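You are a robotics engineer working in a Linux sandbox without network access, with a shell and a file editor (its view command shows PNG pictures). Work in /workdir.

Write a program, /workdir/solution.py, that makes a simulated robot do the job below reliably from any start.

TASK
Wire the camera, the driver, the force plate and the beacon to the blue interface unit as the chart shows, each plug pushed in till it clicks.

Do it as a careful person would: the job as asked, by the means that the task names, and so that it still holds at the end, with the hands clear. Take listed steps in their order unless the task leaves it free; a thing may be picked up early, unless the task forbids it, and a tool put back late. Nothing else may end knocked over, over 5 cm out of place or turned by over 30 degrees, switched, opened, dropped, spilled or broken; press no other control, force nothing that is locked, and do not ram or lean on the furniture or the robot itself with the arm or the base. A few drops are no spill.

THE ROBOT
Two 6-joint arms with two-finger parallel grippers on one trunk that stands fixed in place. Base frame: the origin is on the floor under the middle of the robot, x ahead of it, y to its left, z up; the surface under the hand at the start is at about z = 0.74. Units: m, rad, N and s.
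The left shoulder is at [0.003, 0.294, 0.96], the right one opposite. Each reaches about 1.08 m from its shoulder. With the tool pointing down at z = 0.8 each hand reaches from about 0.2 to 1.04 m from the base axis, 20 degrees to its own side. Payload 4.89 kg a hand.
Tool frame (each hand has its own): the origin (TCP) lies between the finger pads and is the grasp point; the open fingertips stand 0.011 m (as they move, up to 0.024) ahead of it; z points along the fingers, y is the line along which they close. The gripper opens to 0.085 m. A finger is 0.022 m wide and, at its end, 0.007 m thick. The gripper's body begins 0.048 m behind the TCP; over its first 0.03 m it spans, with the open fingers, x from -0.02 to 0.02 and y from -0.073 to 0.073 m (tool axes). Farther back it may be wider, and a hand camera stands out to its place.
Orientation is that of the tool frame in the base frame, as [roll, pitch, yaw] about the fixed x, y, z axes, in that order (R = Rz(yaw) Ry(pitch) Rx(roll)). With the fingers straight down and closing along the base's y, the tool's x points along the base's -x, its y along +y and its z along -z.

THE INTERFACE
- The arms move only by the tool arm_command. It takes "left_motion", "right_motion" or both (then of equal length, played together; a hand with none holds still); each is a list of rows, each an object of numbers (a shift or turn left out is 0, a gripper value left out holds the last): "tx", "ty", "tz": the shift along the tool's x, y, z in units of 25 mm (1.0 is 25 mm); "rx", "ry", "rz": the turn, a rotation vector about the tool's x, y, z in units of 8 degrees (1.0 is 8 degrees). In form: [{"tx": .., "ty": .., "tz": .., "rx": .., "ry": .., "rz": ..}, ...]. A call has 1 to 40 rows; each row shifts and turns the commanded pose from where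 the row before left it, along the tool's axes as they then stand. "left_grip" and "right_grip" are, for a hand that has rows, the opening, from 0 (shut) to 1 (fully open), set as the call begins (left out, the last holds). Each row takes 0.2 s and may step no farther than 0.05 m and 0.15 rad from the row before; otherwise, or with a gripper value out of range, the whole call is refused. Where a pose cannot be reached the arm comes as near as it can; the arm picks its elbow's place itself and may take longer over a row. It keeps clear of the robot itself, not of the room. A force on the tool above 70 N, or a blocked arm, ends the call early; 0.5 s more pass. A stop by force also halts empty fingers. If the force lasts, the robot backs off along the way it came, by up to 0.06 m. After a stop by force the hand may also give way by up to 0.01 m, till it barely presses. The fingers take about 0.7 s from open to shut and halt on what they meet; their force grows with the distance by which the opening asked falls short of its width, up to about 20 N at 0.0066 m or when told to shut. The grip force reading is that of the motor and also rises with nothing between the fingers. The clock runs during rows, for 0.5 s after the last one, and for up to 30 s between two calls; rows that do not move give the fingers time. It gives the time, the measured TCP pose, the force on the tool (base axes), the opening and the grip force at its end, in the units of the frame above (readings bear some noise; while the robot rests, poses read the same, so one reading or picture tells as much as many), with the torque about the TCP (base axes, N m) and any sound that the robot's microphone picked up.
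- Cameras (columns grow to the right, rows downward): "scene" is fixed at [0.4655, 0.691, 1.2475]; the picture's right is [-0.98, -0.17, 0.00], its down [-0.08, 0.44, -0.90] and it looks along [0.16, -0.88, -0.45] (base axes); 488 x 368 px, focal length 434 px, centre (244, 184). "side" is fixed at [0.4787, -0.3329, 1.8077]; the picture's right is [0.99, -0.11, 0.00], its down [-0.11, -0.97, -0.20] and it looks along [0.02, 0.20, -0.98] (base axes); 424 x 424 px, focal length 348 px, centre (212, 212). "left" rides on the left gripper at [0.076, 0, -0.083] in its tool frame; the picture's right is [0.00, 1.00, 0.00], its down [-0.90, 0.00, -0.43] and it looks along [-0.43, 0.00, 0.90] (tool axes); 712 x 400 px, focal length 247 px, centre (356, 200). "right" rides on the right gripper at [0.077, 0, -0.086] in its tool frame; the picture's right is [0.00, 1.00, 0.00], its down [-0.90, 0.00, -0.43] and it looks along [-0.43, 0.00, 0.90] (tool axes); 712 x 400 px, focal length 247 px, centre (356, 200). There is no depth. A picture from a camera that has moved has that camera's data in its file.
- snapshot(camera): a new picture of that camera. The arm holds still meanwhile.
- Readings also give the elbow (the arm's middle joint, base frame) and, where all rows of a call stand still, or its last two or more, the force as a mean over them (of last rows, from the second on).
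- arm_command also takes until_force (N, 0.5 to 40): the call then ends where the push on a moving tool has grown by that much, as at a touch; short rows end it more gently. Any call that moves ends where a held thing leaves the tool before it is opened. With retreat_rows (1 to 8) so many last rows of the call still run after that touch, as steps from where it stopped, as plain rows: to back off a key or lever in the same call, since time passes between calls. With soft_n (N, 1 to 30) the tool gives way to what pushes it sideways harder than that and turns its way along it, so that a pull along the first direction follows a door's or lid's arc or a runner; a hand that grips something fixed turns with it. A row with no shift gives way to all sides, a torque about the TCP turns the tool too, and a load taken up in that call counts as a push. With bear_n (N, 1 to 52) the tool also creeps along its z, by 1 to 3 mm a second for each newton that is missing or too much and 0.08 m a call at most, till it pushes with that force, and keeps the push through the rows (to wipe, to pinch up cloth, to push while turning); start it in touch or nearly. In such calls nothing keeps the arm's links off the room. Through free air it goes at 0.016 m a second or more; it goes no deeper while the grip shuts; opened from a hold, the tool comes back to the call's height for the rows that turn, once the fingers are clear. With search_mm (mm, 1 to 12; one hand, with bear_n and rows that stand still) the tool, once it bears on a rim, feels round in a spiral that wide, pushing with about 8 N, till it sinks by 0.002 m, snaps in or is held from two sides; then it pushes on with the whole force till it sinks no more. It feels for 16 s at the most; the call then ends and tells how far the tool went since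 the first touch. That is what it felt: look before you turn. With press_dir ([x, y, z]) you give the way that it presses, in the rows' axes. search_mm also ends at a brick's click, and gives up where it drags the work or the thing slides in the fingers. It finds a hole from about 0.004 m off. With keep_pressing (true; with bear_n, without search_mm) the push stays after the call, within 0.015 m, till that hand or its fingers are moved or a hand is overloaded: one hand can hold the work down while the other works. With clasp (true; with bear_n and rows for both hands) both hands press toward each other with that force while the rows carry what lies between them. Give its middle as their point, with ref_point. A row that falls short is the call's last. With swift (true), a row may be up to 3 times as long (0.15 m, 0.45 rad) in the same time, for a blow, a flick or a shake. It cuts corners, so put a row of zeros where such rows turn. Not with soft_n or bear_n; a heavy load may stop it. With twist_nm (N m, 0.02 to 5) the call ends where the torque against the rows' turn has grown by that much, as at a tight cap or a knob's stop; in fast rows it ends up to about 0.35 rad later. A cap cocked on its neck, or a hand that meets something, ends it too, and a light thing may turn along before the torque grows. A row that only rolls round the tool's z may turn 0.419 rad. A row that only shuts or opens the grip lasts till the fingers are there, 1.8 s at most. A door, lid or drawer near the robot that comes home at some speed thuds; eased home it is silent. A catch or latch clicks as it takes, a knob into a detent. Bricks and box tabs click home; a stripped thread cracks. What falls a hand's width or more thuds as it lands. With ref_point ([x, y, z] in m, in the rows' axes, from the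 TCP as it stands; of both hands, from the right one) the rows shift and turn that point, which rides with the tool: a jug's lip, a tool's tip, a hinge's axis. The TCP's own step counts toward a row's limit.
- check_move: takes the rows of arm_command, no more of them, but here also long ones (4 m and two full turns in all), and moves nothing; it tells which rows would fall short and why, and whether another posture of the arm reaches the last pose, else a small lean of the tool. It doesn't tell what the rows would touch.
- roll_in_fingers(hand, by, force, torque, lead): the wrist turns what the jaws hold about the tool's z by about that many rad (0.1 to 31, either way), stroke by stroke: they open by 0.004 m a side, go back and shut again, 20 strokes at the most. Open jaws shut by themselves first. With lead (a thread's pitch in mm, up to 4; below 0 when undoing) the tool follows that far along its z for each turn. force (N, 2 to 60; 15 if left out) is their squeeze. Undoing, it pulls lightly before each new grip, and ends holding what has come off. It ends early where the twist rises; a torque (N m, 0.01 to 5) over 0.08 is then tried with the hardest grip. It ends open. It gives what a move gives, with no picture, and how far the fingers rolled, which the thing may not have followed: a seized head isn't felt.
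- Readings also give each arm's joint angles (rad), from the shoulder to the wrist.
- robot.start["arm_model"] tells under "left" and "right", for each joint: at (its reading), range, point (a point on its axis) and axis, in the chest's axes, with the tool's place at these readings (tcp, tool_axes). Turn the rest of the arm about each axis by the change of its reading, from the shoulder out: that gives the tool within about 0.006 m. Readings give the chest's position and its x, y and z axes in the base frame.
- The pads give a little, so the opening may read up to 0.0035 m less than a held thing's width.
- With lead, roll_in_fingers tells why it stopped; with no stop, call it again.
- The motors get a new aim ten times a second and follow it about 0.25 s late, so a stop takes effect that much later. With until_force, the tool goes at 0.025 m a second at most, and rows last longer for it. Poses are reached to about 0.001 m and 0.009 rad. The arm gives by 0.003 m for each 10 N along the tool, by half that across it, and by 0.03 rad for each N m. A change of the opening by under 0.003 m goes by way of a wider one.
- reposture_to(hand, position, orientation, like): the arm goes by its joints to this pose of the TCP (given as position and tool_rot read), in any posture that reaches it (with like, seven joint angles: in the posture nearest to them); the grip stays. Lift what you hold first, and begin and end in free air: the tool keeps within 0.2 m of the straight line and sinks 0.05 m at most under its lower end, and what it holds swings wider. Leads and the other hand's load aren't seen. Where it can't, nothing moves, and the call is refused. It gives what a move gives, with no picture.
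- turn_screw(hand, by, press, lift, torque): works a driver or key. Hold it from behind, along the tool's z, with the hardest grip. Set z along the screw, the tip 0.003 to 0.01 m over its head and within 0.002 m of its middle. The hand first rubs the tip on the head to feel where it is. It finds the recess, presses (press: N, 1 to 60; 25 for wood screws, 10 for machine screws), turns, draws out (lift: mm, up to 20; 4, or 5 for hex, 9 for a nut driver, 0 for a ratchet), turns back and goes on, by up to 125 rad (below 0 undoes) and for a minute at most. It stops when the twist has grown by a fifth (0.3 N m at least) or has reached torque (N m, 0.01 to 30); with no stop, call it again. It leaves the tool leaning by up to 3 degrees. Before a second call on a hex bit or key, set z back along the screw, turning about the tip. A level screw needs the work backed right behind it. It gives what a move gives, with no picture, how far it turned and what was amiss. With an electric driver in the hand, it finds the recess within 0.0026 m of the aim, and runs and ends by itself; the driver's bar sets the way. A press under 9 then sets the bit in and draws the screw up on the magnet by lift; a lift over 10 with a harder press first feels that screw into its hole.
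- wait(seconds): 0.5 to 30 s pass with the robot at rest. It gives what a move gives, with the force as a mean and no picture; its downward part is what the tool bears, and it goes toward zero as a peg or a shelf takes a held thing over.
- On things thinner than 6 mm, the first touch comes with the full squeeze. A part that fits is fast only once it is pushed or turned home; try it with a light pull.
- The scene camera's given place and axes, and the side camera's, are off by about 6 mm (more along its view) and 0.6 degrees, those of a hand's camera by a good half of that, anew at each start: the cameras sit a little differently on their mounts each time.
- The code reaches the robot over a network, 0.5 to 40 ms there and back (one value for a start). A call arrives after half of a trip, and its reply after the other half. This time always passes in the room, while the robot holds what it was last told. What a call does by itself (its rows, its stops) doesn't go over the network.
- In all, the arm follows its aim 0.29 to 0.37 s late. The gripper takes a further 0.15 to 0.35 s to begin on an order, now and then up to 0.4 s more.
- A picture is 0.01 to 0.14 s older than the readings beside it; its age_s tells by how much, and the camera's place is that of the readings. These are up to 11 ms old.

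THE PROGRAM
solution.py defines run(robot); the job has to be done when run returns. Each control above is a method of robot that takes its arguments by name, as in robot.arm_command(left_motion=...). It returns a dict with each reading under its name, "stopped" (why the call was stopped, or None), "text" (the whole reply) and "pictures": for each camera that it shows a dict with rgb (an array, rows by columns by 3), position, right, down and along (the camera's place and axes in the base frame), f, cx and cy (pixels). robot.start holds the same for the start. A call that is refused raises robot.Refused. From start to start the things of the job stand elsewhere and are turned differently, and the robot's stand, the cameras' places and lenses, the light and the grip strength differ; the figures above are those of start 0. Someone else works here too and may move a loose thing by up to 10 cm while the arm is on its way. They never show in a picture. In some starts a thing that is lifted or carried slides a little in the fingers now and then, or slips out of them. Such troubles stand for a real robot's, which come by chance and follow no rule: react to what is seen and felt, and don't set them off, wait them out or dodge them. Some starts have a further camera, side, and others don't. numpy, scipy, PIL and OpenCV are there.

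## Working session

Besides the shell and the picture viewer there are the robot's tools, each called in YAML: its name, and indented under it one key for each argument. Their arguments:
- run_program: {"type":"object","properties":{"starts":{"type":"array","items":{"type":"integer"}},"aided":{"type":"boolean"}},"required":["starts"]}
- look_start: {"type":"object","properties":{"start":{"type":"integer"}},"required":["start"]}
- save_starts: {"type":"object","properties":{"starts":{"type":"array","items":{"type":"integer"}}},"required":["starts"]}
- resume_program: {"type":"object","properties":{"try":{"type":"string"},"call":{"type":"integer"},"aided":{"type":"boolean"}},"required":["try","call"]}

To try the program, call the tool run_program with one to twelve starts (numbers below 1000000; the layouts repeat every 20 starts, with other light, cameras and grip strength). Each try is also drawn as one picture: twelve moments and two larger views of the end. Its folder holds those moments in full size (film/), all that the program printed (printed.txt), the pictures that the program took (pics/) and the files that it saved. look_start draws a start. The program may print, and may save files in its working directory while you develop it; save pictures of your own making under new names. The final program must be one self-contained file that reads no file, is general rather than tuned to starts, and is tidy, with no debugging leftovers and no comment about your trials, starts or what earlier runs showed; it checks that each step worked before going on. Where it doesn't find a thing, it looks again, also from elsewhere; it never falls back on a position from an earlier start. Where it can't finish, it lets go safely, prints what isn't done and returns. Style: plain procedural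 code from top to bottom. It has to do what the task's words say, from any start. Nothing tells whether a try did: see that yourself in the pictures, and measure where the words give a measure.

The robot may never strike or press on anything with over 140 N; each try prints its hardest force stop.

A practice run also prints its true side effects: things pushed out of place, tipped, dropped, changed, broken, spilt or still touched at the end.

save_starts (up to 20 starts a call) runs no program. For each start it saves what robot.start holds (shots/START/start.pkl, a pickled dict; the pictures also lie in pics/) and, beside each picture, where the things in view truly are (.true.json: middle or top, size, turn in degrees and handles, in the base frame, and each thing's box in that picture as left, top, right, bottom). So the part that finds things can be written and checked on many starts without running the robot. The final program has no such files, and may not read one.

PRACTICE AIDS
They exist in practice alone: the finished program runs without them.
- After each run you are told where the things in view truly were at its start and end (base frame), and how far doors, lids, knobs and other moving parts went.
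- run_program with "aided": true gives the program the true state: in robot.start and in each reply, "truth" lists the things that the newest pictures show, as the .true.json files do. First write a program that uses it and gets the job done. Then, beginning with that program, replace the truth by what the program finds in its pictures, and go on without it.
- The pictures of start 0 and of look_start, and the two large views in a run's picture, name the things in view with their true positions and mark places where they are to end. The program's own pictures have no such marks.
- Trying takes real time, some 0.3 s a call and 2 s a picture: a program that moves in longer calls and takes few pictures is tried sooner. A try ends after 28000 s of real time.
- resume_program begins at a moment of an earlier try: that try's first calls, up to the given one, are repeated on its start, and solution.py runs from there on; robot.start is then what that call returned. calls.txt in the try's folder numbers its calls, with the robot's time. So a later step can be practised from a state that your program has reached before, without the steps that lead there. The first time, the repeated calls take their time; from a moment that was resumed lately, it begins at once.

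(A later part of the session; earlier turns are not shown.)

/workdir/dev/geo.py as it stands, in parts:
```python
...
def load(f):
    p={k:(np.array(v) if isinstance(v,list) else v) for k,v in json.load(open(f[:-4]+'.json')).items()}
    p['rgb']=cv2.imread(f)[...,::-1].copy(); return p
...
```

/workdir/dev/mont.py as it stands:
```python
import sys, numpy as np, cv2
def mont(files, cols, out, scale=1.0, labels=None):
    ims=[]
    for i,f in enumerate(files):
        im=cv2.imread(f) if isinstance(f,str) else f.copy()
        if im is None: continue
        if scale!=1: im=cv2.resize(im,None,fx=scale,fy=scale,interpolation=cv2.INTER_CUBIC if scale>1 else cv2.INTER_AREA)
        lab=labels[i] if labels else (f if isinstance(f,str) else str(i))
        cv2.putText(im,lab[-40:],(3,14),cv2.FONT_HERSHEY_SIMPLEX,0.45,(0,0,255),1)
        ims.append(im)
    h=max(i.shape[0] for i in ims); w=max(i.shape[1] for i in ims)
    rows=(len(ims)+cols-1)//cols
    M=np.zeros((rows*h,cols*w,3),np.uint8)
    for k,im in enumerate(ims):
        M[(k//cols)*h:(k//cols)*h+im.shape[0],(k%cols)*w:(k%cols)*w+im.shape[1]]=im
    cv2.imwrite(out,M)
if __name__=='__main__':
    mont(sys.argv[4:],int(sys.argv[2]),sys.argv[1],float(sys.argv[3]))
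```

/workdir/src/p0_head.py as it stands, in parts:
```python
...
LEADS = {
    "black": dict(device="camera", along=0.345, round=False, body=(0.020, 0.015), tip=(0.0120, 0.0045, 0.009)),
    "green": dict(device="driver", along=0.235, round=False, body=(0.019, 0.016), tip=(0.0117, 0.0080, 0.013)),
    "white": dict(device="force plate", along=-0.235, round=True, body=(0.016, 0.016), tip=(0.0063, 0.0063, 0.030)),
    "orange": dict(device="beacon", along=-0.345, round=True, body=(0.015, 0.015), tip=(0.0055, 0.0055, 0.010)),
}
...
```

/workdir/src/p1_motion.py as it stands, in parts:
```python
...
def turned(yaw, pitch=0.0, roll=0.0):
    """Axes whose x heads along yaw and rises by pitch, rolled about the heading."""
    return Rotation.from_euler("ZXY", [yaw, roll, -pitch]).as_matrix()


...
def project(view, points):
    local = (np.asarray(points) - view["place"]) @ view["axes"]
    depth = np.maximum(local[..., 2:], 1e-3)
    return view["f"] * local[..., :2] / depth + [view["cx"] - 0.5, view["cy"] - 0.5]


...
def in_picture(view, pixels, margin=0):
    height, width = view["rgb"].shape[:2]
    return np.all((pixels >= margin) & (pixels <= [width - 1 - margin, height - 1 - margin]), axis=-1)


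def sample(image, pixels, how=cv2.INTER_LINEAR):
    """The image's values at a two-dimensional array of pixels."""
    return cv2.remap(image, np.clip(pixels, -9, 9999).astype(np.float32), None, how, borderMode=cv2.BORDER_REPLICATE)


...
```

run_program:
  starts: [20,21,22,23]
  aided: true

```text
start 20: the program ran to its end; ended at 192 s after 104 calls; force stops 0; side effects: none; picture: runs/005_start20/film.png
truly, at the start (base frame, m): black lead middle [0.562, 0.2, 0.743]; black lead plug middle [0.696, 0.215, 0.747], turned -111.0 degrees; black lead plug middle [0.651, 0.099, 0.747], turned -111.0 degrees; green lead middle [0.54, -0.031, 0.743]; green lead plug middle [0.673, -0.002, 0.748], turned -105.0 degrees; green lead plug middle [0.641, -0.122, 0.748], turned -105.0 degrees; white lead middle [0.562, -0.296, 0.744]; white lead plug middle [0.696, -0.343, 0.748], turned -84.0 degrees; white lead plug middle [0.685, -0.218, 0.748], turned -84.0 degrees; orange lead middle [0.558, -0.316, 0.743]; orange lead plug middle [0.656, -0.414, 0.747], turned -110.0 degrees; orange lead plug middle [0.688, -0.295, 0.747], turned -106.0 degrees
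truly, at the end (base frame, m): black lead middle [0.562, 0.2, 0.743]; black lead plug middle [0.696, 0.215, 0.747], turned -111.0 degrees; black lead plug middle [0.651, 0.099, 0.747], turned -111.0 degrees; green lead middle [0.54, -0.031, 0.743]; green lead plug middle [0.673, -0.002, 0.748], turned -105.0 degrees; green lead plug middle [0.641, -0.122, 0.748], turned -105.0 degrees; white lead middle [0.562, -0.296, 0.744]; white lead plug middle [0.696, -0.343, 0.748], turned -84.0 degrees; white lead plug middle [0.685, -0.218, 0.748], turned -84.0 degrees; orange lead middle [0.558, -0.316, 0.743]; orange lead plug middle [0.656, -0.414, 0.747], turned -110.0 degrees; orange lead plug middle [0.688, -0.295, 0.747], turned -106.0 degrees; wiring chart middle [1.006, -0.088, 0.873], turned -88.0 degrees
None [ 782.28 -169.48  740.37] 0.1 0.25 [6, 6, 6, 6, 5, 6, 6, 1, 1, 1, 1, 6, 6, 5, 6, 5, 6, 5, 1, 1, 1, 1] 5.2
[[-0.0, 344.8, 40.1], [-0.0, 235.0, 40.1], [0.2, -235.0, 39.7], [-0.0, -345.0, 39.8]] [-2.5  1.2  1.7 -4.2 -4.8 -2. ] [0.  0.6 8.1 0.1 7.8 0.1]

start 21: the program ran to its end; ended at 195 s after 104 calls; force stops 0; side effects: none; picture: runs/005_start21/film.png
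truly, at the start (base frame, m): black lead middle [0.51, 0.141, 0.743]; black lead plug middle [0.591, 0.249, 0.747], turned -64.0 degrees; black lead plug middle [0.644, 0.137, 0.747], turned -64.0 degrees; green lead middle [0.511, -0.083, 0.744]; green lead plug middle [0.647, -0.085, 0.748], turned -118.0 degrees; green lead plug middle [0.59, -0.195, 0.748], turned -119.0 degrees; white lead middle [0.522, -0.193, 0.743]; white lead plug middle [0.652, -0.255, 0.748], turned -91.0 degrees; white lead plug middle [0.65, -0.131, 0.748], turned -92.0 degrees; orange lead middle [0.515, -0.394, 0.743]; orange lead plug middle [0.616, -0.484, 0.747], turned -104.0 degrees; orange lead plug middle [0.646, -0.364, 0.747], turned -104.0 degrees
truly, at the end (base frame, m): black lead middle [0.51, 0.141, 0.743]; black lead plug middle [0.591, 0.249, 0.747], turned -64.0 degrees; black lead plug middle [0.644, 0.137, 0.747], turned -64.0 degrees; green lead middle [0.511, -0.083, 0.744]; green lead plug middle [0.647, -0.085, 0.748], turned -118.0 degrees; green lead plug middle [0.59, -0.195, 0.748], turned -119.0 degrees; white lead middle [0.522, -0.193, 0.743]; white lead plug middle [0.652, -0.255, 0.748], turned -91.0 degrees; white lead plug middle [0.65, -0.131, 0.748], turned -92.0 degrees; orange lead middle [0.515, -0.394, 0.743]; orange lead plug middle [0.616, -0.484, 0.747], turned -104.0 degrees; orange lead plug middle [0.646, -0.364, 0.747], turned -104.0 degrees
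None [ 781.2  -120.25  740.3 ] -0.05 0.3 [6, 6, 6, 6, 6, 6, 6, 1, 1, 1, 1, 6, 6, 6, 6, 6, 6, 5, 1, 1, 1, 1] 5.1
[[-0.0, 345.1, 39.6], [0.3, 234.9, 39.6], [-0.0, -235.0, 40.2], [0.2, -345.1, 40.3]] [-0.   0.5 -0.1  2.5 -1.1  5.1] [ 2.1 -0.   1.5  3.4 -0.5 -0.7]

start 22: the program ran to its end; ended at 187 s after 104 calls; force stops 0; side effects: none; picture: runs/005_start22/film.png
truly, at the start (base frame, m): black lead middle [0.302, 0.163, 0.74]; black lead plug middle [0.417, 0.232, 0.747], turned -87.0 degrees; black lead plug middle [0.424, 0.108, 0.747], turned -87.0 degrees; green lead middle [0.392, -0.036, 0.743]; green lead plug middle [0.513, 0.026, 0.748], turned -90.0 degrees; green lead plug middle [0.513, -0.098, 0.748], turned -90.0 degrees; white lead middle [0.368, -0.261, 0.743]; white lead plug middle [0.512, -0.266, 0.748], turned -66.0 degrees; white lead plug middle [0.463, -0.152, 0.748], turned -66.0 degrees; orange lead middle [0.356, -0.46, 0.743]; orange lead plug middle [0.482, -0.508, 0.747], turned -84.0 degrees; orange lead plug middle [0.469, -0.385, 0.747], turned -84.0 degrees; wiring chart middle [0.861, -0.041, 0.873], turned -90.0 degrees
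truly, at the end (base frame, m): black lead middle [0.302, 0.163, 0.74]; black lead plug middle [0.417, 0.232, 0.747], turned -87.0 degrees; black lead plug middle [0.424, 0.108, 0.747], turned -87.0 degrees; green lead middle [0.392, -0.036, 0.743]; green lead plug middle [0.513, 0.026, 0.748], turned -90.0 degrees; green lead plug middle [0.513, -0.098, 0.748], turned -90.0 degrees; white lead middle [0.368, -0.261, 0.743]; white lead plug middle [0.512, -0.266, 0.748], turned -66.0 degrees; white lead plug middle [0.463, -0.152, 0.748], turned -66.0 degrees; orange lead middle [0.356, -0.46, 0.743]; orange lead plug middle [0.482, -0.508, 0.747], turned -84.0 degrees; orange lead plug middle [0.469, -0.385, 0.747], turned -84.0 degrees; wiring chart middle [0.861, -0.041, 0.873], turned -90.0 degrees
None [ 632.2  -119.82  740.05] 0.13 0.35 [6, 6, 5, 6, 5, 6, 6, 1, 1, 1, 1, 6, 6, 6, 6, 5, 6, 5, 1, 1, 1, 1] 5.2
[[-0.0, 345.1, 40.2], [0.0, 235.0, 40.1], [-0.0, -235.3, 39.8], [0.0, -345.2, 39.9]] [ 2.6  0.6  3.9  3.7  5.1 -1.4] [-0.3 -1.  -2.1 -0.2 -0.5 -6.1]

start 23: the program ran to its end; ended at 186 s after 104 calls; force stops 0; side effects: none; picture: runs/005_start23/film.png
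truly, at the start (base frame, m): black lead middle [0.343, 0.134, 0.743]; black lead plug middle [0.43, 0.237, 0.747], turned -68.0 degrees; black lead plug middle [0.477, 0.122, 0.747], turned -68.0 degrees; green lead middle [0.409, -0.104, 0.743]; green lead plug middle [0.497, 0.0, 0.748], turned -68.0 degrees; green lead plug middle [0.545, -0.115, 0.748], turned -68.0 degrees; white lead middle [0.406, -0.246, 0.743]; white lead plug middle [0.541, -0.296, 0.748], turned -85.0 degrees; white lead plug middle [0.53, -0.173, 0.748], turned -85.0 degrees; orange lead middle [0.375, -0.429, 0.743]; orange lead plug middle [0.502, -0.475, 0.747], turned -83.0 degrees; orange lead plug middle [0.486, -0.352, 0.747], turned -83.0 degrees; wiring chart middle [0.874, -0.083, 0.873], turned -84.0 degrees; thumb nut middle [0.559, 0.48, 0.751], turned -90.0 degrees; thumb nut middle [0.497, 0.48, 0.751], turned -90.0 degrees; thumb nut middle [0.621, 0.48, 0.751], turned -90.0 degrees
truly, at the end (base frame, m): black lead middle [0.343, 0.134, 0.743]; black lead plug middle [0.43, 0.237, 0.747], turned -68.0 degrees; black lead plug middle [0.477, 0.122, 0.747], turned -68.0 degrees; green lead middle [0.409, -0.104, 0.743]; green lead plug middle [0.497, 0.0, 0.748], turned -68.0 degrees; green lead plug middle [0.545, -0.115, 0.748], turned -68.0 degrees; white lead middle [0.406, -0.246, 0.743]; white lead plug middle [0.541, -0.296, 0.748], turned -85.0 degrees; white lead plug middle [0.53, -0.173, 0.748], turned -85.0 degrees; orange lead middle [0.375, -0.429, 0.743]; orange lead plug middle [0.502, -0.475, 0.747], turned -83.0 degrees; orange lead plug middle [0.486, -0.352, 0.747], turned -83.0 degrees; wiring chart middle [0.874, -0.083, 0.873], turned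 -84.0 degrees
None [ 632.33 -119.76  740.12] 0.11 0.23 [6, 6, 5, 6, 6, 6, 6, 1, 1, 1, 1, 6, 6, 6, 6, 6, 6, 6, 1, 1, 1, 1] 5.0
[[0.1, 345.0, 40.2], [-0.0, 235.2, 40.0], [-0.1, -235.0, 39.6], [-0.1, -344.9, 39.9]] [-0.7  1.6  2.4  5.8 -0.  -2.8] [-1.  -2.3 -4.3 -6.2 -0.2  2. ]
```

run_program:
  starts: [24,26,27,30,32,35,38,39]
  aided: true

```text
start 24: the program ran to its end; ended at 188 s after 104 calls; force stops 0; side effects: none; picture: runs/006_start24/film.png
truly, at the start (base frame, m): black lead middle [0.45, -0.016, 0.743]; black lead plug middle [0.541, 0.083, 0.747], turned -70.0 degrees; black lead plug middle [0.583, -0.033, 0.747], turned -70.0 degrees; green lead middle [0.409, -0.141, 0.744]; green lead plug middle [0.486, -0.028, 0.748], turned -60.0 degrees; green lead plug middle [0.546, -0.136, 0.748], turned -61.0 degrees; white lead middle [0.442, -0.35, 0.743]; white lead plug middle [0.579, -0.393, 0.748], turned -82.0 degrees; white lead plug middle [0.562, -0.27, 0.748], turned -82.0 degrees; orange lead middle [0.362, -0.405, 0.744]; orange lead plug middle [0.495, -0.426, 0.747], turned -72.0 degrees; orange lead plug middle [0.457, -0.31, 0.747], turned -70.0 degrees; wiring chart middle [0.867, -0.075, 0.873], turned -92.0 degrees
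truly, at the end (base frame, m): black lead middle [0.45, -0.016, 0.743]; black lead plug middle [0.541, 0.083, 0.747], turned -70.0 degrees; black lead plug middle [0.583, -0.033, 0.747], turned -70.0 degrees; green lead middle [0.409, -0.141, 0.744]; green lead plug middle [0.486, -0.028, 0.748], turned -60.0 degrees; green lead plug middle [0.546, -0.136, 0.748], turned -61.0 degrees; white lead middle [0.442, -0.35, 0.743]; white lead plug middle [0.579, -0.393, 0.748], turned -82.0 degrees; white lead plug middle [0.562, -0.27, 0.748], turned -82.0 degrees; orange lead middle [0.362, -0.405, 0.744]; orange lead plug middle [0.495, -0.426, 0.747], turned -72.0 degrees; orange lead plug middle [0.457, -0.31, 0.747], turned -70.0 degrees; wiring chart middle [0.867, -0.075, 0.873], turned -92.0 degrees
None [ 631.6  -170.33  739.72] 0.05 0.24 [6, 6, 6, 6, 6, 6, 6, 1, 1, 1, 1, 6, 6, 6, 6, 6, 6, 6, 1, 1, 1, 1] 5.9
[[0.0, 345.1, 40.2], [0.2, 235.1, 39.9], [0.1, -235.0, 40.0], [-0.1, -344.9, 40.1]] [-3.3 -4.1 -3.7  6.6 -1.3 -1.5] [-0.6 -3.2  2.7 -0.1 -3.  -1.3]

start 26: the program ran to its end; ended at 188 s after 104 calls; force stops 0; side effects: none; picture: runs/006_start26/film.png
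truly, at the start (base frame, m): black lead middle [0.489, -0.006, 0.743]; black lead plug middle [0.606, 0.059, 0.747], turned -89.0 degrees; black lead plug middle [0.61, -0.065, 0.747], turned -88.0 degrees; green lead middle [0.399, -0.133, 0.743]; green lead plug middle [0.528, -0.09, 0.748], turned -99.0 degrees; green lead plug middle [0.509, -0.213, 0.748], turned -99.0 degrees; white lead middle [0.457, -0.344, 0.744]; white lead plug middle [0.572, -0.429, 0.748], turned -100.0 degrees; white lead plug middle [0.597, -0.308, 0.748], turned -101.0 degrees; orange lead middle [0.483, -0.476, 0.743]; orange lead plug middle [0.55, -0.59, 0.747], turned -122.0 degrees; orange lead plug middle [0.619, -0.487, 0.747], turned -124.0 degrees
truly, at the end (base frame, m): black lead middle [0.489, -0.006, 0.743]; black lead plug middle [0.606, 0.059, 0.747], turned -89.0 degrees; black lead plug middle [0.61, -0.065, 0.747], turned -88.0 degrees; green lead middle [0.399, -0.133, 0.743]; green lead plug middle [0.528, -0.09, 0.748], turned -99.0 degrees; green lead plug middle [0.509, -0.213, 0.748], turned -99.0 degrees; white lead middle [0.457, -0.344, 0.744]; white lead plug middle [0.572, -0.429, 0.748], turned -100.0 degrees; white lead plug middle [0.597, -0.308, 0.748], turned -101.0 degrees; orange lead middle [0.483, -0.476, 0.743]; orange lead plug middle [0.55, -0.59, 0.747], turned -122.0 degrees; orange lead plug middle [0.619, -0.487, 0.747], turned -124.0 degrees; wiring chart middle [0.933, -0.17, 0.873], turned -90.0 degrees
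None [ 682.4  -219.71  740.39] 0.22 0.28 [6, 6, 5, 6, 6, 6, 6, 1, 1, 1, 1, 6, 6, 5, 6, 5, 6, 5, 1, 1, 1, 1] 6.2
[[0.1, 345.0, 40.5], [-0.0, 235.1, 40.4], [-0.2, -234.9, 39.8], [-0.4, -344.9, 39.7]] [ 2.6  0.5  0.8 -3.4  0.8 -0.1] [ 1.3  1.   7.2  1.9 -0.6 -4.7]

start 27: the program ran to its end; ended at 192 s after 104 calls; force stops 0; side effects: none; picture: runs/006_start27/film.png
truly, at the start (base frame, m): black lead middle [0.483, 0.03, 0.744]; black lead plug middle [0.573, 0.128, 0.747], turned -65.0 degrees; black lead plug middle [0.618, 0.016, 0.747], turned -70.0 degrees; green lead middle [0.514, 0.055, 0.744]; green lead plug middle [0.648, 0.08, 0.748], turned -106.0 degrees; green lead plug middle [0.611, -0.039, 0.748], turned -105.0 degrees; white lead middle [0.468, -0.142, 0.743]; white lead plug middle [0.558, -0.254, 0.748], turned -116.0 degrees; white lead plug middle [0.612, -0.143, 0.748], turned -116.0 degrees; orange lead middle [0.509, -0.45, 0.743]; orange lead plug middle [0.615, -0.533, 0.747], turned -101.0 degrees; orange lead plug middle [0.638, -0.411, 0.747], turned -101.0 degrees
truly, at the end (base frame, m): black lead middle [0.483, 0.03, 0.744]; black lead plug middle [0.573, 0.128, 0.747], turned -65.0 degrees; black lead plug middle [0.618, 0.016, 0.747], turned -70.0 degrees; green lead middle [0.514, 0.055, 0.744]; green lead plug middle [0.648, 0.08, 0.748], turned -106.0 degrees; green lead plug middle [0.611, -0.039, 0.748], turned -105.0 degrees; white lead middle [0.468, -0.142, 0.743]; white lead plug middle [0.558, -0.254, 0.748], turned -116.0 degrees; white lead plug middle [0.612, -0.143, 0.748], turned -116.0 degrees; orange lead middle [0.509, -0.45, 0.743]; orange lead plug middle [0.615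, -0.533, 0.747], turned -101.0 degrees; orange lead plug middle [0.638, -0.411, 0.747], turned -101.0 degrees; wiring chart middle [0.961, -0.074, 0.873], turned -90.0 degrees
None [ 731.1  -120.15  740.21] -0.14 0.35 [6, 6, 5, 6, 5, 6, 6, 1, 1, 1, 1, 6, 6, 6, 6, 6, 6, 6, 1, 1, 1, 1] 6.0
[[-0.2, 344.8, 39.5], [-0.2, 235.0, 39.7], [0.2, -234.9, 40.5], [0.2, -345.0, 40.3]] [ 0.5  0.8 -1.2 -4.3 -0.1  1.5] [ 0.9 -0.2 -3.7  4.  -2.3  1.3]

start 30: the program ran to its end; ended at 189 s after 104 calls; force stops 0; side effects: none; picture: runs/006_start30/film.png
truly, at the start (base frame, m): black lead middle [0.52, 0.085, 0.743]; black lead plug middle [0.596, 0.197, 0.747], turned -62.0 degrees; black lead plug middle [0.655, 0.087, 0.747], turned -62.0 degrees; green lead middle [0.441, -0.06, 0.743]; green lead plug middle [0.571, -0.019, 0.748], turned -100.0 degrees; green lead plug middle [0.55, -0.142, 0.748], turned -100.0 degrees; white lead middle [0.5, -0.209, 0.743]; white lead plug middle [0.616, -0.277, 0.748], turned -102.0 degrees; white lead plug middle [0.641, -0.156, 0.748], turned -102.0 degrees; orange lead middle [0.385, -0.344, 0.737]; orange lead plug middle [0.489, -0.428, 0.747], turned -102.0 degrees; orange lead plug middle [0.514, -0.309, 0.747], turned -102.0 degrees
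truly, at the end (base frame, m): black lead middle [0.52, 0.085, 0.743]; black lead plug middle [0.596, 0.197, 0.747], turned -62.0 degrees; black lead plug middle [0.655, 0.087, 0.747], turned -62.0 degrees; green lead middle [0.441, -0.06, 0.743]; green lead plug middle [0.571, -0.019, 0.748], turned -100.0 degrees; green lead plug middle [0.55, -0.142, 0.748], turned -100.0 degrees; white lead middle [0.5, -0.209, 0.743]; white lead plug middle [0.616, -0.277, 0.748], turned -102.0 degrees; white lead plug middle [0.641, -0.156, 0.748], turned -102.0 degrees; orange lead middle [0.385, -0.344, 0.737]; orange lead plug middle [0.489, -0.428, 0.747], turned -102.0 degrees; orange lead plug middle [0.514, -0.309, 0.747], turned -102.0 degrees; wiring chart middle [0.987, -0.158, 0.873], turned -93.0 degrees
None [ 732.26 -119.21  740.34] 0.14 0.29 [6, 6, 6, 6, 5, 6, 6, 1, 1, 1, 1, 6, 6, 6, 6, 6, 6, 5, 1, 1, 1, 1] 6.2
[[0.0, 345.0, 40.2], [0.1, 235.0, 40.2], [-0.0, -235.0, 39.6], [-0.1, -345.0, 39.7]] [-0.6  1.7 -1.1  0.4 -1.  -4.9] [ 2.5 -0.5  1.7 -0.9  1.4 -2.5]

start 32: the program ran to its end; ended at 190 s after 104 calls; force stops 0; side effects: none; picture: runs/006_start32/film.png
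truly, at the start (base frame, m): black lead middle [0.479, 0.146, 0.743]; black lead plug middle [0.567, 0.248, 0.747], turned -68.0 degrees; black lead plug middle [0.613, 0.133, 0.747], turned -68.0 degrees; green lead middle [0.477, -0.072, 0.743]; green lead plug middle [0.58, 0.017, 0.748], turned -76.0 degrees; green lead plug middle [0.61, -0.104, 0.748], turned -76.0 degrees; white lead middle [0.452, -0.133, 0.744]; white lead plug middle [0.593, -0.16, 0.748], turned -75.0 degrees; white lead plug middle [0.562, -0.041, 0.748], turned -75.0 degrees; orange lead middle [0.555, -0.528, 0.743]; orange lead plug middle [0.689, -0.543, 0.747], turned -69.0 degrees; orange lead plug middle [0.645, -0.427, 0.747], turned -69.0 degrees
truly, at the end (base frame, m): black lead middle [0.479, 0.146, 0.743]; black lead plug middle [0.567, 0.248, 0.747], turned -68.0 degrees; black lead plug middle [0.613, 0.133, 0.747], turned -68.0 degrees; green lead middle [0.477, -0.072, 0.743]; green lead plug middle [0.58, 0.017, 0.748], turned -76.0 degrees; green lead plug middle [0.61, -0.104, 0.748], turned -76.0 degrees; white lead middle [0.452, -0.133, 0.744]; white lead plug middle [0.593, -0.16, 0.748], turned -75.0 degrees; white lead plug middle [0.562, -0.041, 0.748], turned -75.0 degrees; orange lead middle [0.555, -0.528, 0.743]; orange lead plug middle [0.689, -0.543, 0.747], turned -69.0 degrees; orange lead plug middle [0.645, -0.427, 0.747], turned -69.0 degrees; wiring chart middle [0.956, -0.187, 0.873], turned -92.0 degrees
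None [ 731.48 -120.73  740.32] -0.09 0.33 [6, 6, 6, 6, 5, 6, 6, 1, 1, 1, 1, 6, 6, 6, 6, 6, 6, 6, 1, 1, 1, 1] 6.3
[[-0.1, 345.0, 39.7], [0.1, 235.0, 39.5], [0.2, -235.2, 40.3], [0.2, -345.2, 40.4]] [-3.2 -2.2 -2.5 -8.5  0.7 -4.4] [ 0.7  0.1 10.  -6.9  1.4 -0.5]

start 35: the program ran to its end; ended at 188 s after 104 calls; force stops 0; side effects: none; picture: runs/006_start35/film.png
truly, at the start (base frame, m): black lead middle [0.566, 0.297, 0.743]; black lead plug middle [0.7, 0.311, 0.747], turned -111.0 degrees; black lead plug middle [0.654, 0.196, 0.747], turned -111.0 degrees; green lead middle [0.502, 0.08, 0.743]; green lead plug middle [0.638, 0.069, 0.748], turned -122.0 degrees; green lead plug middle [0.573, -0.036, 0.748], turned -122.0 degrees; white lead middle [0.541, -0.293, 0.743]; white lead plug middle [0.667, -0.361, 0.748], turned -93.0 degrees; white lead plug middle [0.674, -0.238, 0.748], turned -93.0 degrees; orange lead middle [0.501, -0.454, 0.743]; orange lead plug middle [0.635, -0.446, 0.747], turned -59.0 degrees; orange lead plug middle [0.572, -0.339, 0.747], turned -59.0 degrees
truly, at the end (base frame, m): black lead middle [0.566, 0.297, 0.743]; black lead plug middle [0.7, 0.311, 0.747], turned -111.0 degrees; black lead plug middle [0.654, 0.196, 0.747], turned -111.0 degrees; green lead middle [0.502, 0.08, 0.743]; green lead plug middle [0.638, 0.069, 0.748], turned -122.0 degrees; green lead plug middle [0.573, -0.036, 0.748], turned -122.0 degrees; white lead middle [0.541, -0.293, 0.743]; white lead plug middle [0.667, -0.361, 0.748], turned -93.0 degrees; white lead plug middle [0.674, -0.238, 0.748], turned -93.0 degrees; orange lead middle [0.501, -0.454, 0.743]; orange lead plug middle [0.635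, -0.446, 0.747], turned -59.0 degrees; orange lead plug middle [0.572, -0.339, 0.747], turned -59.0 degrees; wiring chart middle [0.971, -0.163, 0.873], turned -95.0 degrees
None [ 731.74 -120.61  740.14] -0.01 0.32 [6, 6, 5, 6, 5, 6, 6, 1, 1, 1, 1, 6, 6, 6, 6, 5, 6, 5, 1, 1, 1, 1] 6.3
[[-0.1, 345.0, 39.8], [-0.0, 234.9, 40.0], [0.0, -235.3, 40.2], [0.0, -345.0, 40.1]] [ 0.8 -0.  -8.4  9.1  0.8 -6.7] [ 0.  -0.9  9.3 -3.4  0.5 -4.1]

start 38: the program ran to its end; ended at 193 s after 104 calls; force stops 0; side effects: none; picture: runs/006_start38/film.png
truly, at the start (base frame, m): black lead middle [0.567, 0.067, 0.743]; black lead plug middle [0.681, 0.139, 0.747], turned -85.0 degrees; black lead plug middle [0.692, 0.016, 0.747], turned -85.0 degrees; green lead middle [0.52, -0.071, 0.744]; green lead plug middle [0.615, 0.026, 0.748], turned -71.0 degrees; green lead plug middle [0.654, -0.091, 0.748], turned -72.0 degrees; white lead middle [0.481, -0.182, 0.744]; white lead plug middle [0.578, -0.285, 0.748], turned -116.0 degrees; white lead plug middle [0.627, -0.177, 0.748], turned -108.0 degrees; orange lead middle [0.524, -0.418, 0.743]; orange lead plug middle [0.629, -0.503, 0.747], turned -101.0 degrees; orange lead plug middle [0.653, -0.381, 0.747], turned -101.0 degrees
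truly, at the end (base frame, m): black lead middle [0.567, 0.067, 0.743]; black lead plug middle [0.681, 0.139, 0.747], turned -85.0 degrees; black lead plug middle [0.692, 0.016, 0.747], turned -85.0 degrees; green lead middle [0.52, -0.071, 0.744]; green lead plug middle [0.615, 0.026, 0.748], turned -71.0 degrees; green lead plug middle [0.654, -0.091, 0.748], turned -72.0 degrees; white lead middle [0.481, -0.182, 0.744]; white lead plug middle [0.578, -0.285, 0.748], turned -116.0 degrees; white lead plug middle [0.627, -0.177, 0.748], turned -108.0 degrees; orange lead middle [0.524, -0.418, 0.743]; orange lead plug middle [0.629, -0.503, 0.747], turned -101.0 degrees; orange lead plug middle [0.653, -0.381, 0.747], turned -101.0 degrees; wiring chart middle [0.971, -0.163, 0.873], turned -90.0 degrees
None [ 731.37 -169.51  740.32] -0.05 0.3 [6, 6, 5, 6, 6, 6, 6, 1, 1, 1, 1, 6, 6, 6, 6, 6, 6, 6, 1, 1, 1, 1] 6.0
[[-0.2, 344.9, 39.8], [0.3, 234.8, 39.7], [0.3, -234.8, 40.1], [0.1, -345.0, 40.2]] [ 3.9 -2.4 -2.4 -2.7 -1.6  4.1] [-5.8 -0.1 -3.1  3.6  1.5  4.1]

start 39: the program ran to its end; ended at 191 s after 104 calls; force stops 0; side effects: none; picture: runs/006_start39/film.png
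truly, at the start (base frame, m): black lead middle [0.42, 0.171, 0.743]; black lead plug middle [0.541, 0.229, 0.747], turned -85.0 degrees; black lead plug middle [0.538, 0.124, 0.747], turned -86.0 degrees; green lead middle [0.448, 0.029, 0.743]; green lead plug middle [0.584, 0.054, 0.748], turned -102.0 degrees; green lead plug middle [0.546, -0.063, 0.748], turned -107.0 degrees; white lead middle [0.435, -0.241, 0.743]; white lead plug middle [0.578, -0.259, 0.748], turned -72.0 degrees; white lead plug middle [0.539, -0.141, 0.748], turned -72.0 degrees; orange lead middle [0.5, -0.418, 0.743]; orange lead plug middle [0.631, -0.451, 0.747], turned -76.0 degrees; orange lead plug middle [0.602, -0.33, 0.747], turned -76.0 degrees
truly, at the end (base frame, m): black lead middle [0.42, 0.171, 0.743]; black lead plug middle [0.541, 0.229, 0.747], turned -85.0 degrees; black lead plug middle [0.538, 0.124, 0.747], turned -86.0 degrees; green lead middle [0.448, 0.029, 0.743]; green lead plug middle [0.584, 0.054, 0.748], turned -102.0 degrees; green lead plug middle [0.546, -0.063, 0.748], turned -107.0 degrees; white lead middle [0.435, -0.241, 0.743]; white lead plug middle [0.578, -0.259, 0.748], turned -72.0 degrees; white lead plug middle [0.539, -0.141, 0.748], turned -72.0 degrees; orange lead middle [0.5, -0.418, 0.743]; orange lead plug middle [0.631, -0.451, 0.747], turned -76.0 degrees; orange lead plug middle [0.602, -0.33, 0.747], turned -76.0 degrees; wiring chart middle [0.935, -0.092, 0.873], turned -92.0 degrees
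None [ 682.37 -119.41  740.25] 0.16 0.27 [6, 6, 5, 6, 5, 6, 6, 1, 1, 1, 1, 6, 6, 5, 6, 5, 6, 5, 1, 1, 1, 1] 6.3
[[0.1, 344.8, 40.4], [0.2, 235.0, 40.3], [-0.3, -234.9, 39.8], [-0.3, -345.0, 39.8]] [ 1.1  1.3  7.8  7.1  6.9 -3.9] [-3.2  2.   1.9 -2.1  1.4 -2.1]
```

```bash
cd /workdir; grep -h NOT_ARR runs/00[56]_*/out.txt | cut -c1-300 | head; cat > dev/ld.py <<'E'
import pickle,cv2,numpy as np,glob,sys,types
sys.path.insert(0,'/workdir/dev')
from mont import mont
np.set_printoptions(suppress=True,linewidth=200)
def ld(d,f=lambda v:True):
    D=pickle.load(open(d+'/log.pkl','rb')); out=[]
    for i,v in enumerate(D['log']):
        v['i']=i
        if f(v):
            v['rgb']=cv2.imdecode(v['rgb'],1).astype(np.float32); out.append(v)
    return D['job'],out
def lib():
    S=types.ModuleType('S')
    for f in sorted(glob.glob('/workdir/src/p*.py')): exec(compile(open(f).read(),f,'exec'),S.__dict__)
    return S
def bgr(v): return np.clip(v['rgb'] if isinstance(v,dict) else v,0,255).astype(np.uint8)[...,::-1].copy()
E
python3 - <<'E'
import sys; sys.path.insert(0,'dev')
from ld import *
ims=[];lab=[]
for d in sorted(glob.glob('runs/006*')):
    j,V=ld(d,lambda v:v['note'] in('survey','chart'))
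    for v in [V[0],V[2],V[4]]: ims.append(bgr(v)); lab.append(d)
mont(ims,3,'v/a.png',0.62,lab)
E
```

```text
(no output)
```

View /workdir/v/a.png

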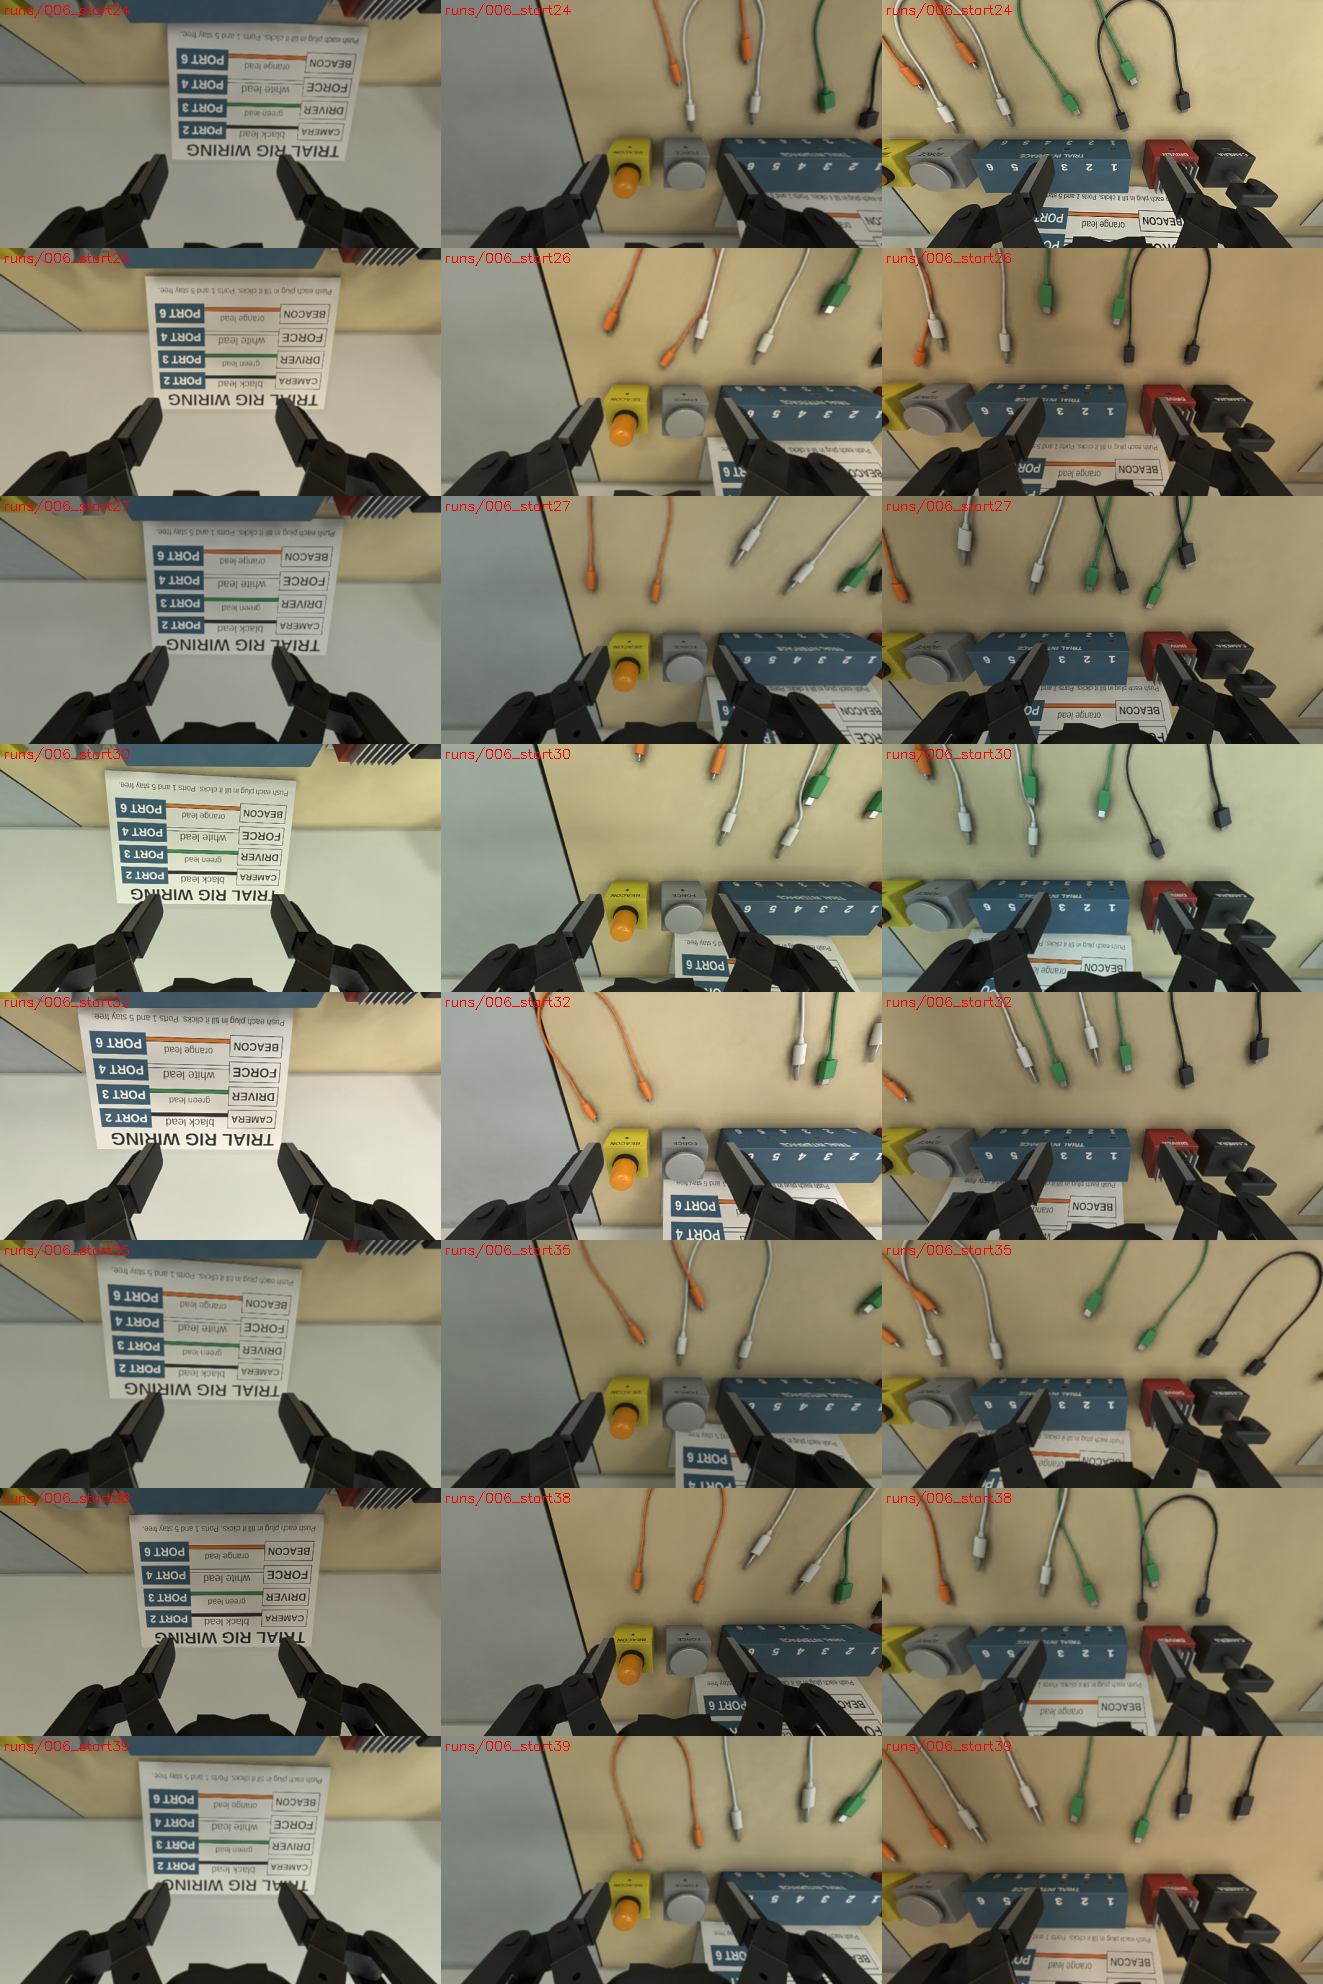

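```bash
cd /workdir; cat >> dev/ld.py <<'E'
OFF={'black':0.0005,'green':-0.0015,'white':-0.010,'orange':0}
def truth(v):
    out=[]
    for t in v['truth'] or []:
        if 'plug' in t['name']:
            c=t['name'].split()[0]; y=np.radians(t['yaw']+90); p=np.radians(90-t['tilt'])
            out.append((c,np.array(t['centre'])+OFF[c]*np.array([np.cos(y)*np.cos(p),np.sin(y)*np.cos(p),np.sin(p)]),y,p,t))
    return out
E
python3 - <<'E'
import sys; sys.path.insert(0,'dev')
from ld import *
S=lib()
st={}
for d in sorted(glob.glob('runs/00[56]*')):
    j,V=ld(d,lambda v:v['note'] in('survey','hover'))
    for v in V:
        A,B=np.meshgrid(np.arange(-0.25,-0.02,0.005),np.arange(-0.36,0.5,0.005))
        uv=S.project(v,j['origin']+np.stack([A,B,0*A],-1)); ok=S.in_picture(v,uv)&(uv[...,1]<235)
        L=np.log(cv2.GaussianBlur(v['rgb'],(0,0),0.7)+6)
        tb=S.sample(L,uv)[ok]; t0=np.median(tb,0)
        f=lambda x:np.stack([x[...,1],x[...,0]-x[...,1],x[...,2]-x[...,1]],-1)
        st.setdefault('table_abs',[]).append(f(t0[None])); st.setdefault('table',[]).append(f(tb-t0))
        uv=S.project(v,j['origin']+np.stack([A,B*0.1-0.55,0*A],-1)); ok=S.in_picture(v,uv)&(uv[...,1]<235)
        st.setdefault('grey',[]).append(f(S.sample(L,uv)[ok]-t0))
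        for c,p,y,_,_ in truth(v):
            R=S.turned(y); h=S.LEADS[c]['body'][1]/2
            for nm,pts in [(c,[[x,yy,h] for x in(-.01,0,.01) for yy in(-.003,0,.003)]),('tip',[[.022,0,0.003]]),('shadow',[[0,.014*np.sign((v['place']-p)@R[:,1]),-h]]),(c+'side',[[0,(S.LEADS[c]['body'][0]/2-.001)*np.sign((v['place']-p)@R[:,1]),0.002]])]:
                uv=S.project(v,p+np.array(pts)@R.T)[None]; ok=S.in_picture(v,uv)&(uv[...,1]<235)
                st.setdefault(nm,[]).append(f(S.sample(L,uv)[ok]-t0))
for k,x in sorted(st.items()):
    x=np.concatenate(x); print(k.ljust(11),len(x),*[np.percentile(x[:,i],[1,10,50,90,99]).round(2) for i in range(3)])
E
```

```text
black       1197 [-1.26 -1.17 -0.96 -0.75 -0.65] [-0.12 -0.11 -0.1  -0.08 -0.06] [0.22 0.24 0.26 0.27 0.29]
blackside   141 [-1.63 -1.54 -1.42 -0.89 -0.62] [-0.1  -0.06 -0.02  0.    0.02] [-0.    0.05  0.1   0.17  0.24]
green       1616 [-0.31 -0.26 -0.18 -0.09 -0.03] [-0.85 -0.83 -0.77 -0.65 -0.59] [-0.28 -0.27 -0.24 -0.17 -0.15]
greenside   190 [-0.83 -0.74 -0.58 -0.26 -0.18] [-0.78 -0.74 -0.68 -0.54 -0.42] [-0.4  -0.37 -0.32 -0.21 -0.16]
grey        161945 [-0.18 -0.13 -0.04  0.04  0.09] [-0.14 -0.13 -0.12 -0.11 -0.11] [0.18 0.19 0.21 0.23 0.24]
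orange      1210 [-0.51 -0.43 -0.34 -0.26 -0.17] [0.17 0.39 0.49 0.52 0.53] [-0.68 -0.62 -0.5  -0.31 -0.1 ]
orangeside  137 [-0.91 -0.74 -0.57 -0.43 -0.33] [0.26 0.39 0.51 0.55 0.57] [-0.76 -0.69 -0.56 -0.32 -0.16]
shadow      680 [-0.65 -0.5  -0.31 -0.15 -0.05] [-0.04 -0.01  0.01  0.03  0.04] [-0.05 -0.02 -0.    0.02  0.14]
table       532172 [-1.03 -0.23  0.    0.1   0.19] [-0.69 -0.01 -0.    0.01  0.27] [-0.33 -0.02  0.    0.03  0.21]
table_abs   144 [4.85 4.92 5.03 5.18 5.26] [-0.03  0.06  0.09  0.13  0.16] [-0.34 -0.33 -0.29 -0.25 -0.21]
tip         639 [-0.89 -0.44 -0.24  0.05  0.37] [-0.17 -0.1  -0.07 -0.    0.22] [-0.12  0.08  0.17  0.23  0.26]
white       1543 [-0.09  0.12  0.22  0.29  0.34] [-0.1  -0.1  -0.09 -0.07 -0.03] [0.08 0.18 0.21 0.22 0.23]
whiteside   181 [-0.3  -0.2  -0.01  0.11  0.19] [-0.09 -0.08 -0.07 -0.05 -0.04] [0.09 0.11 0.17 0.2  0.21]
```

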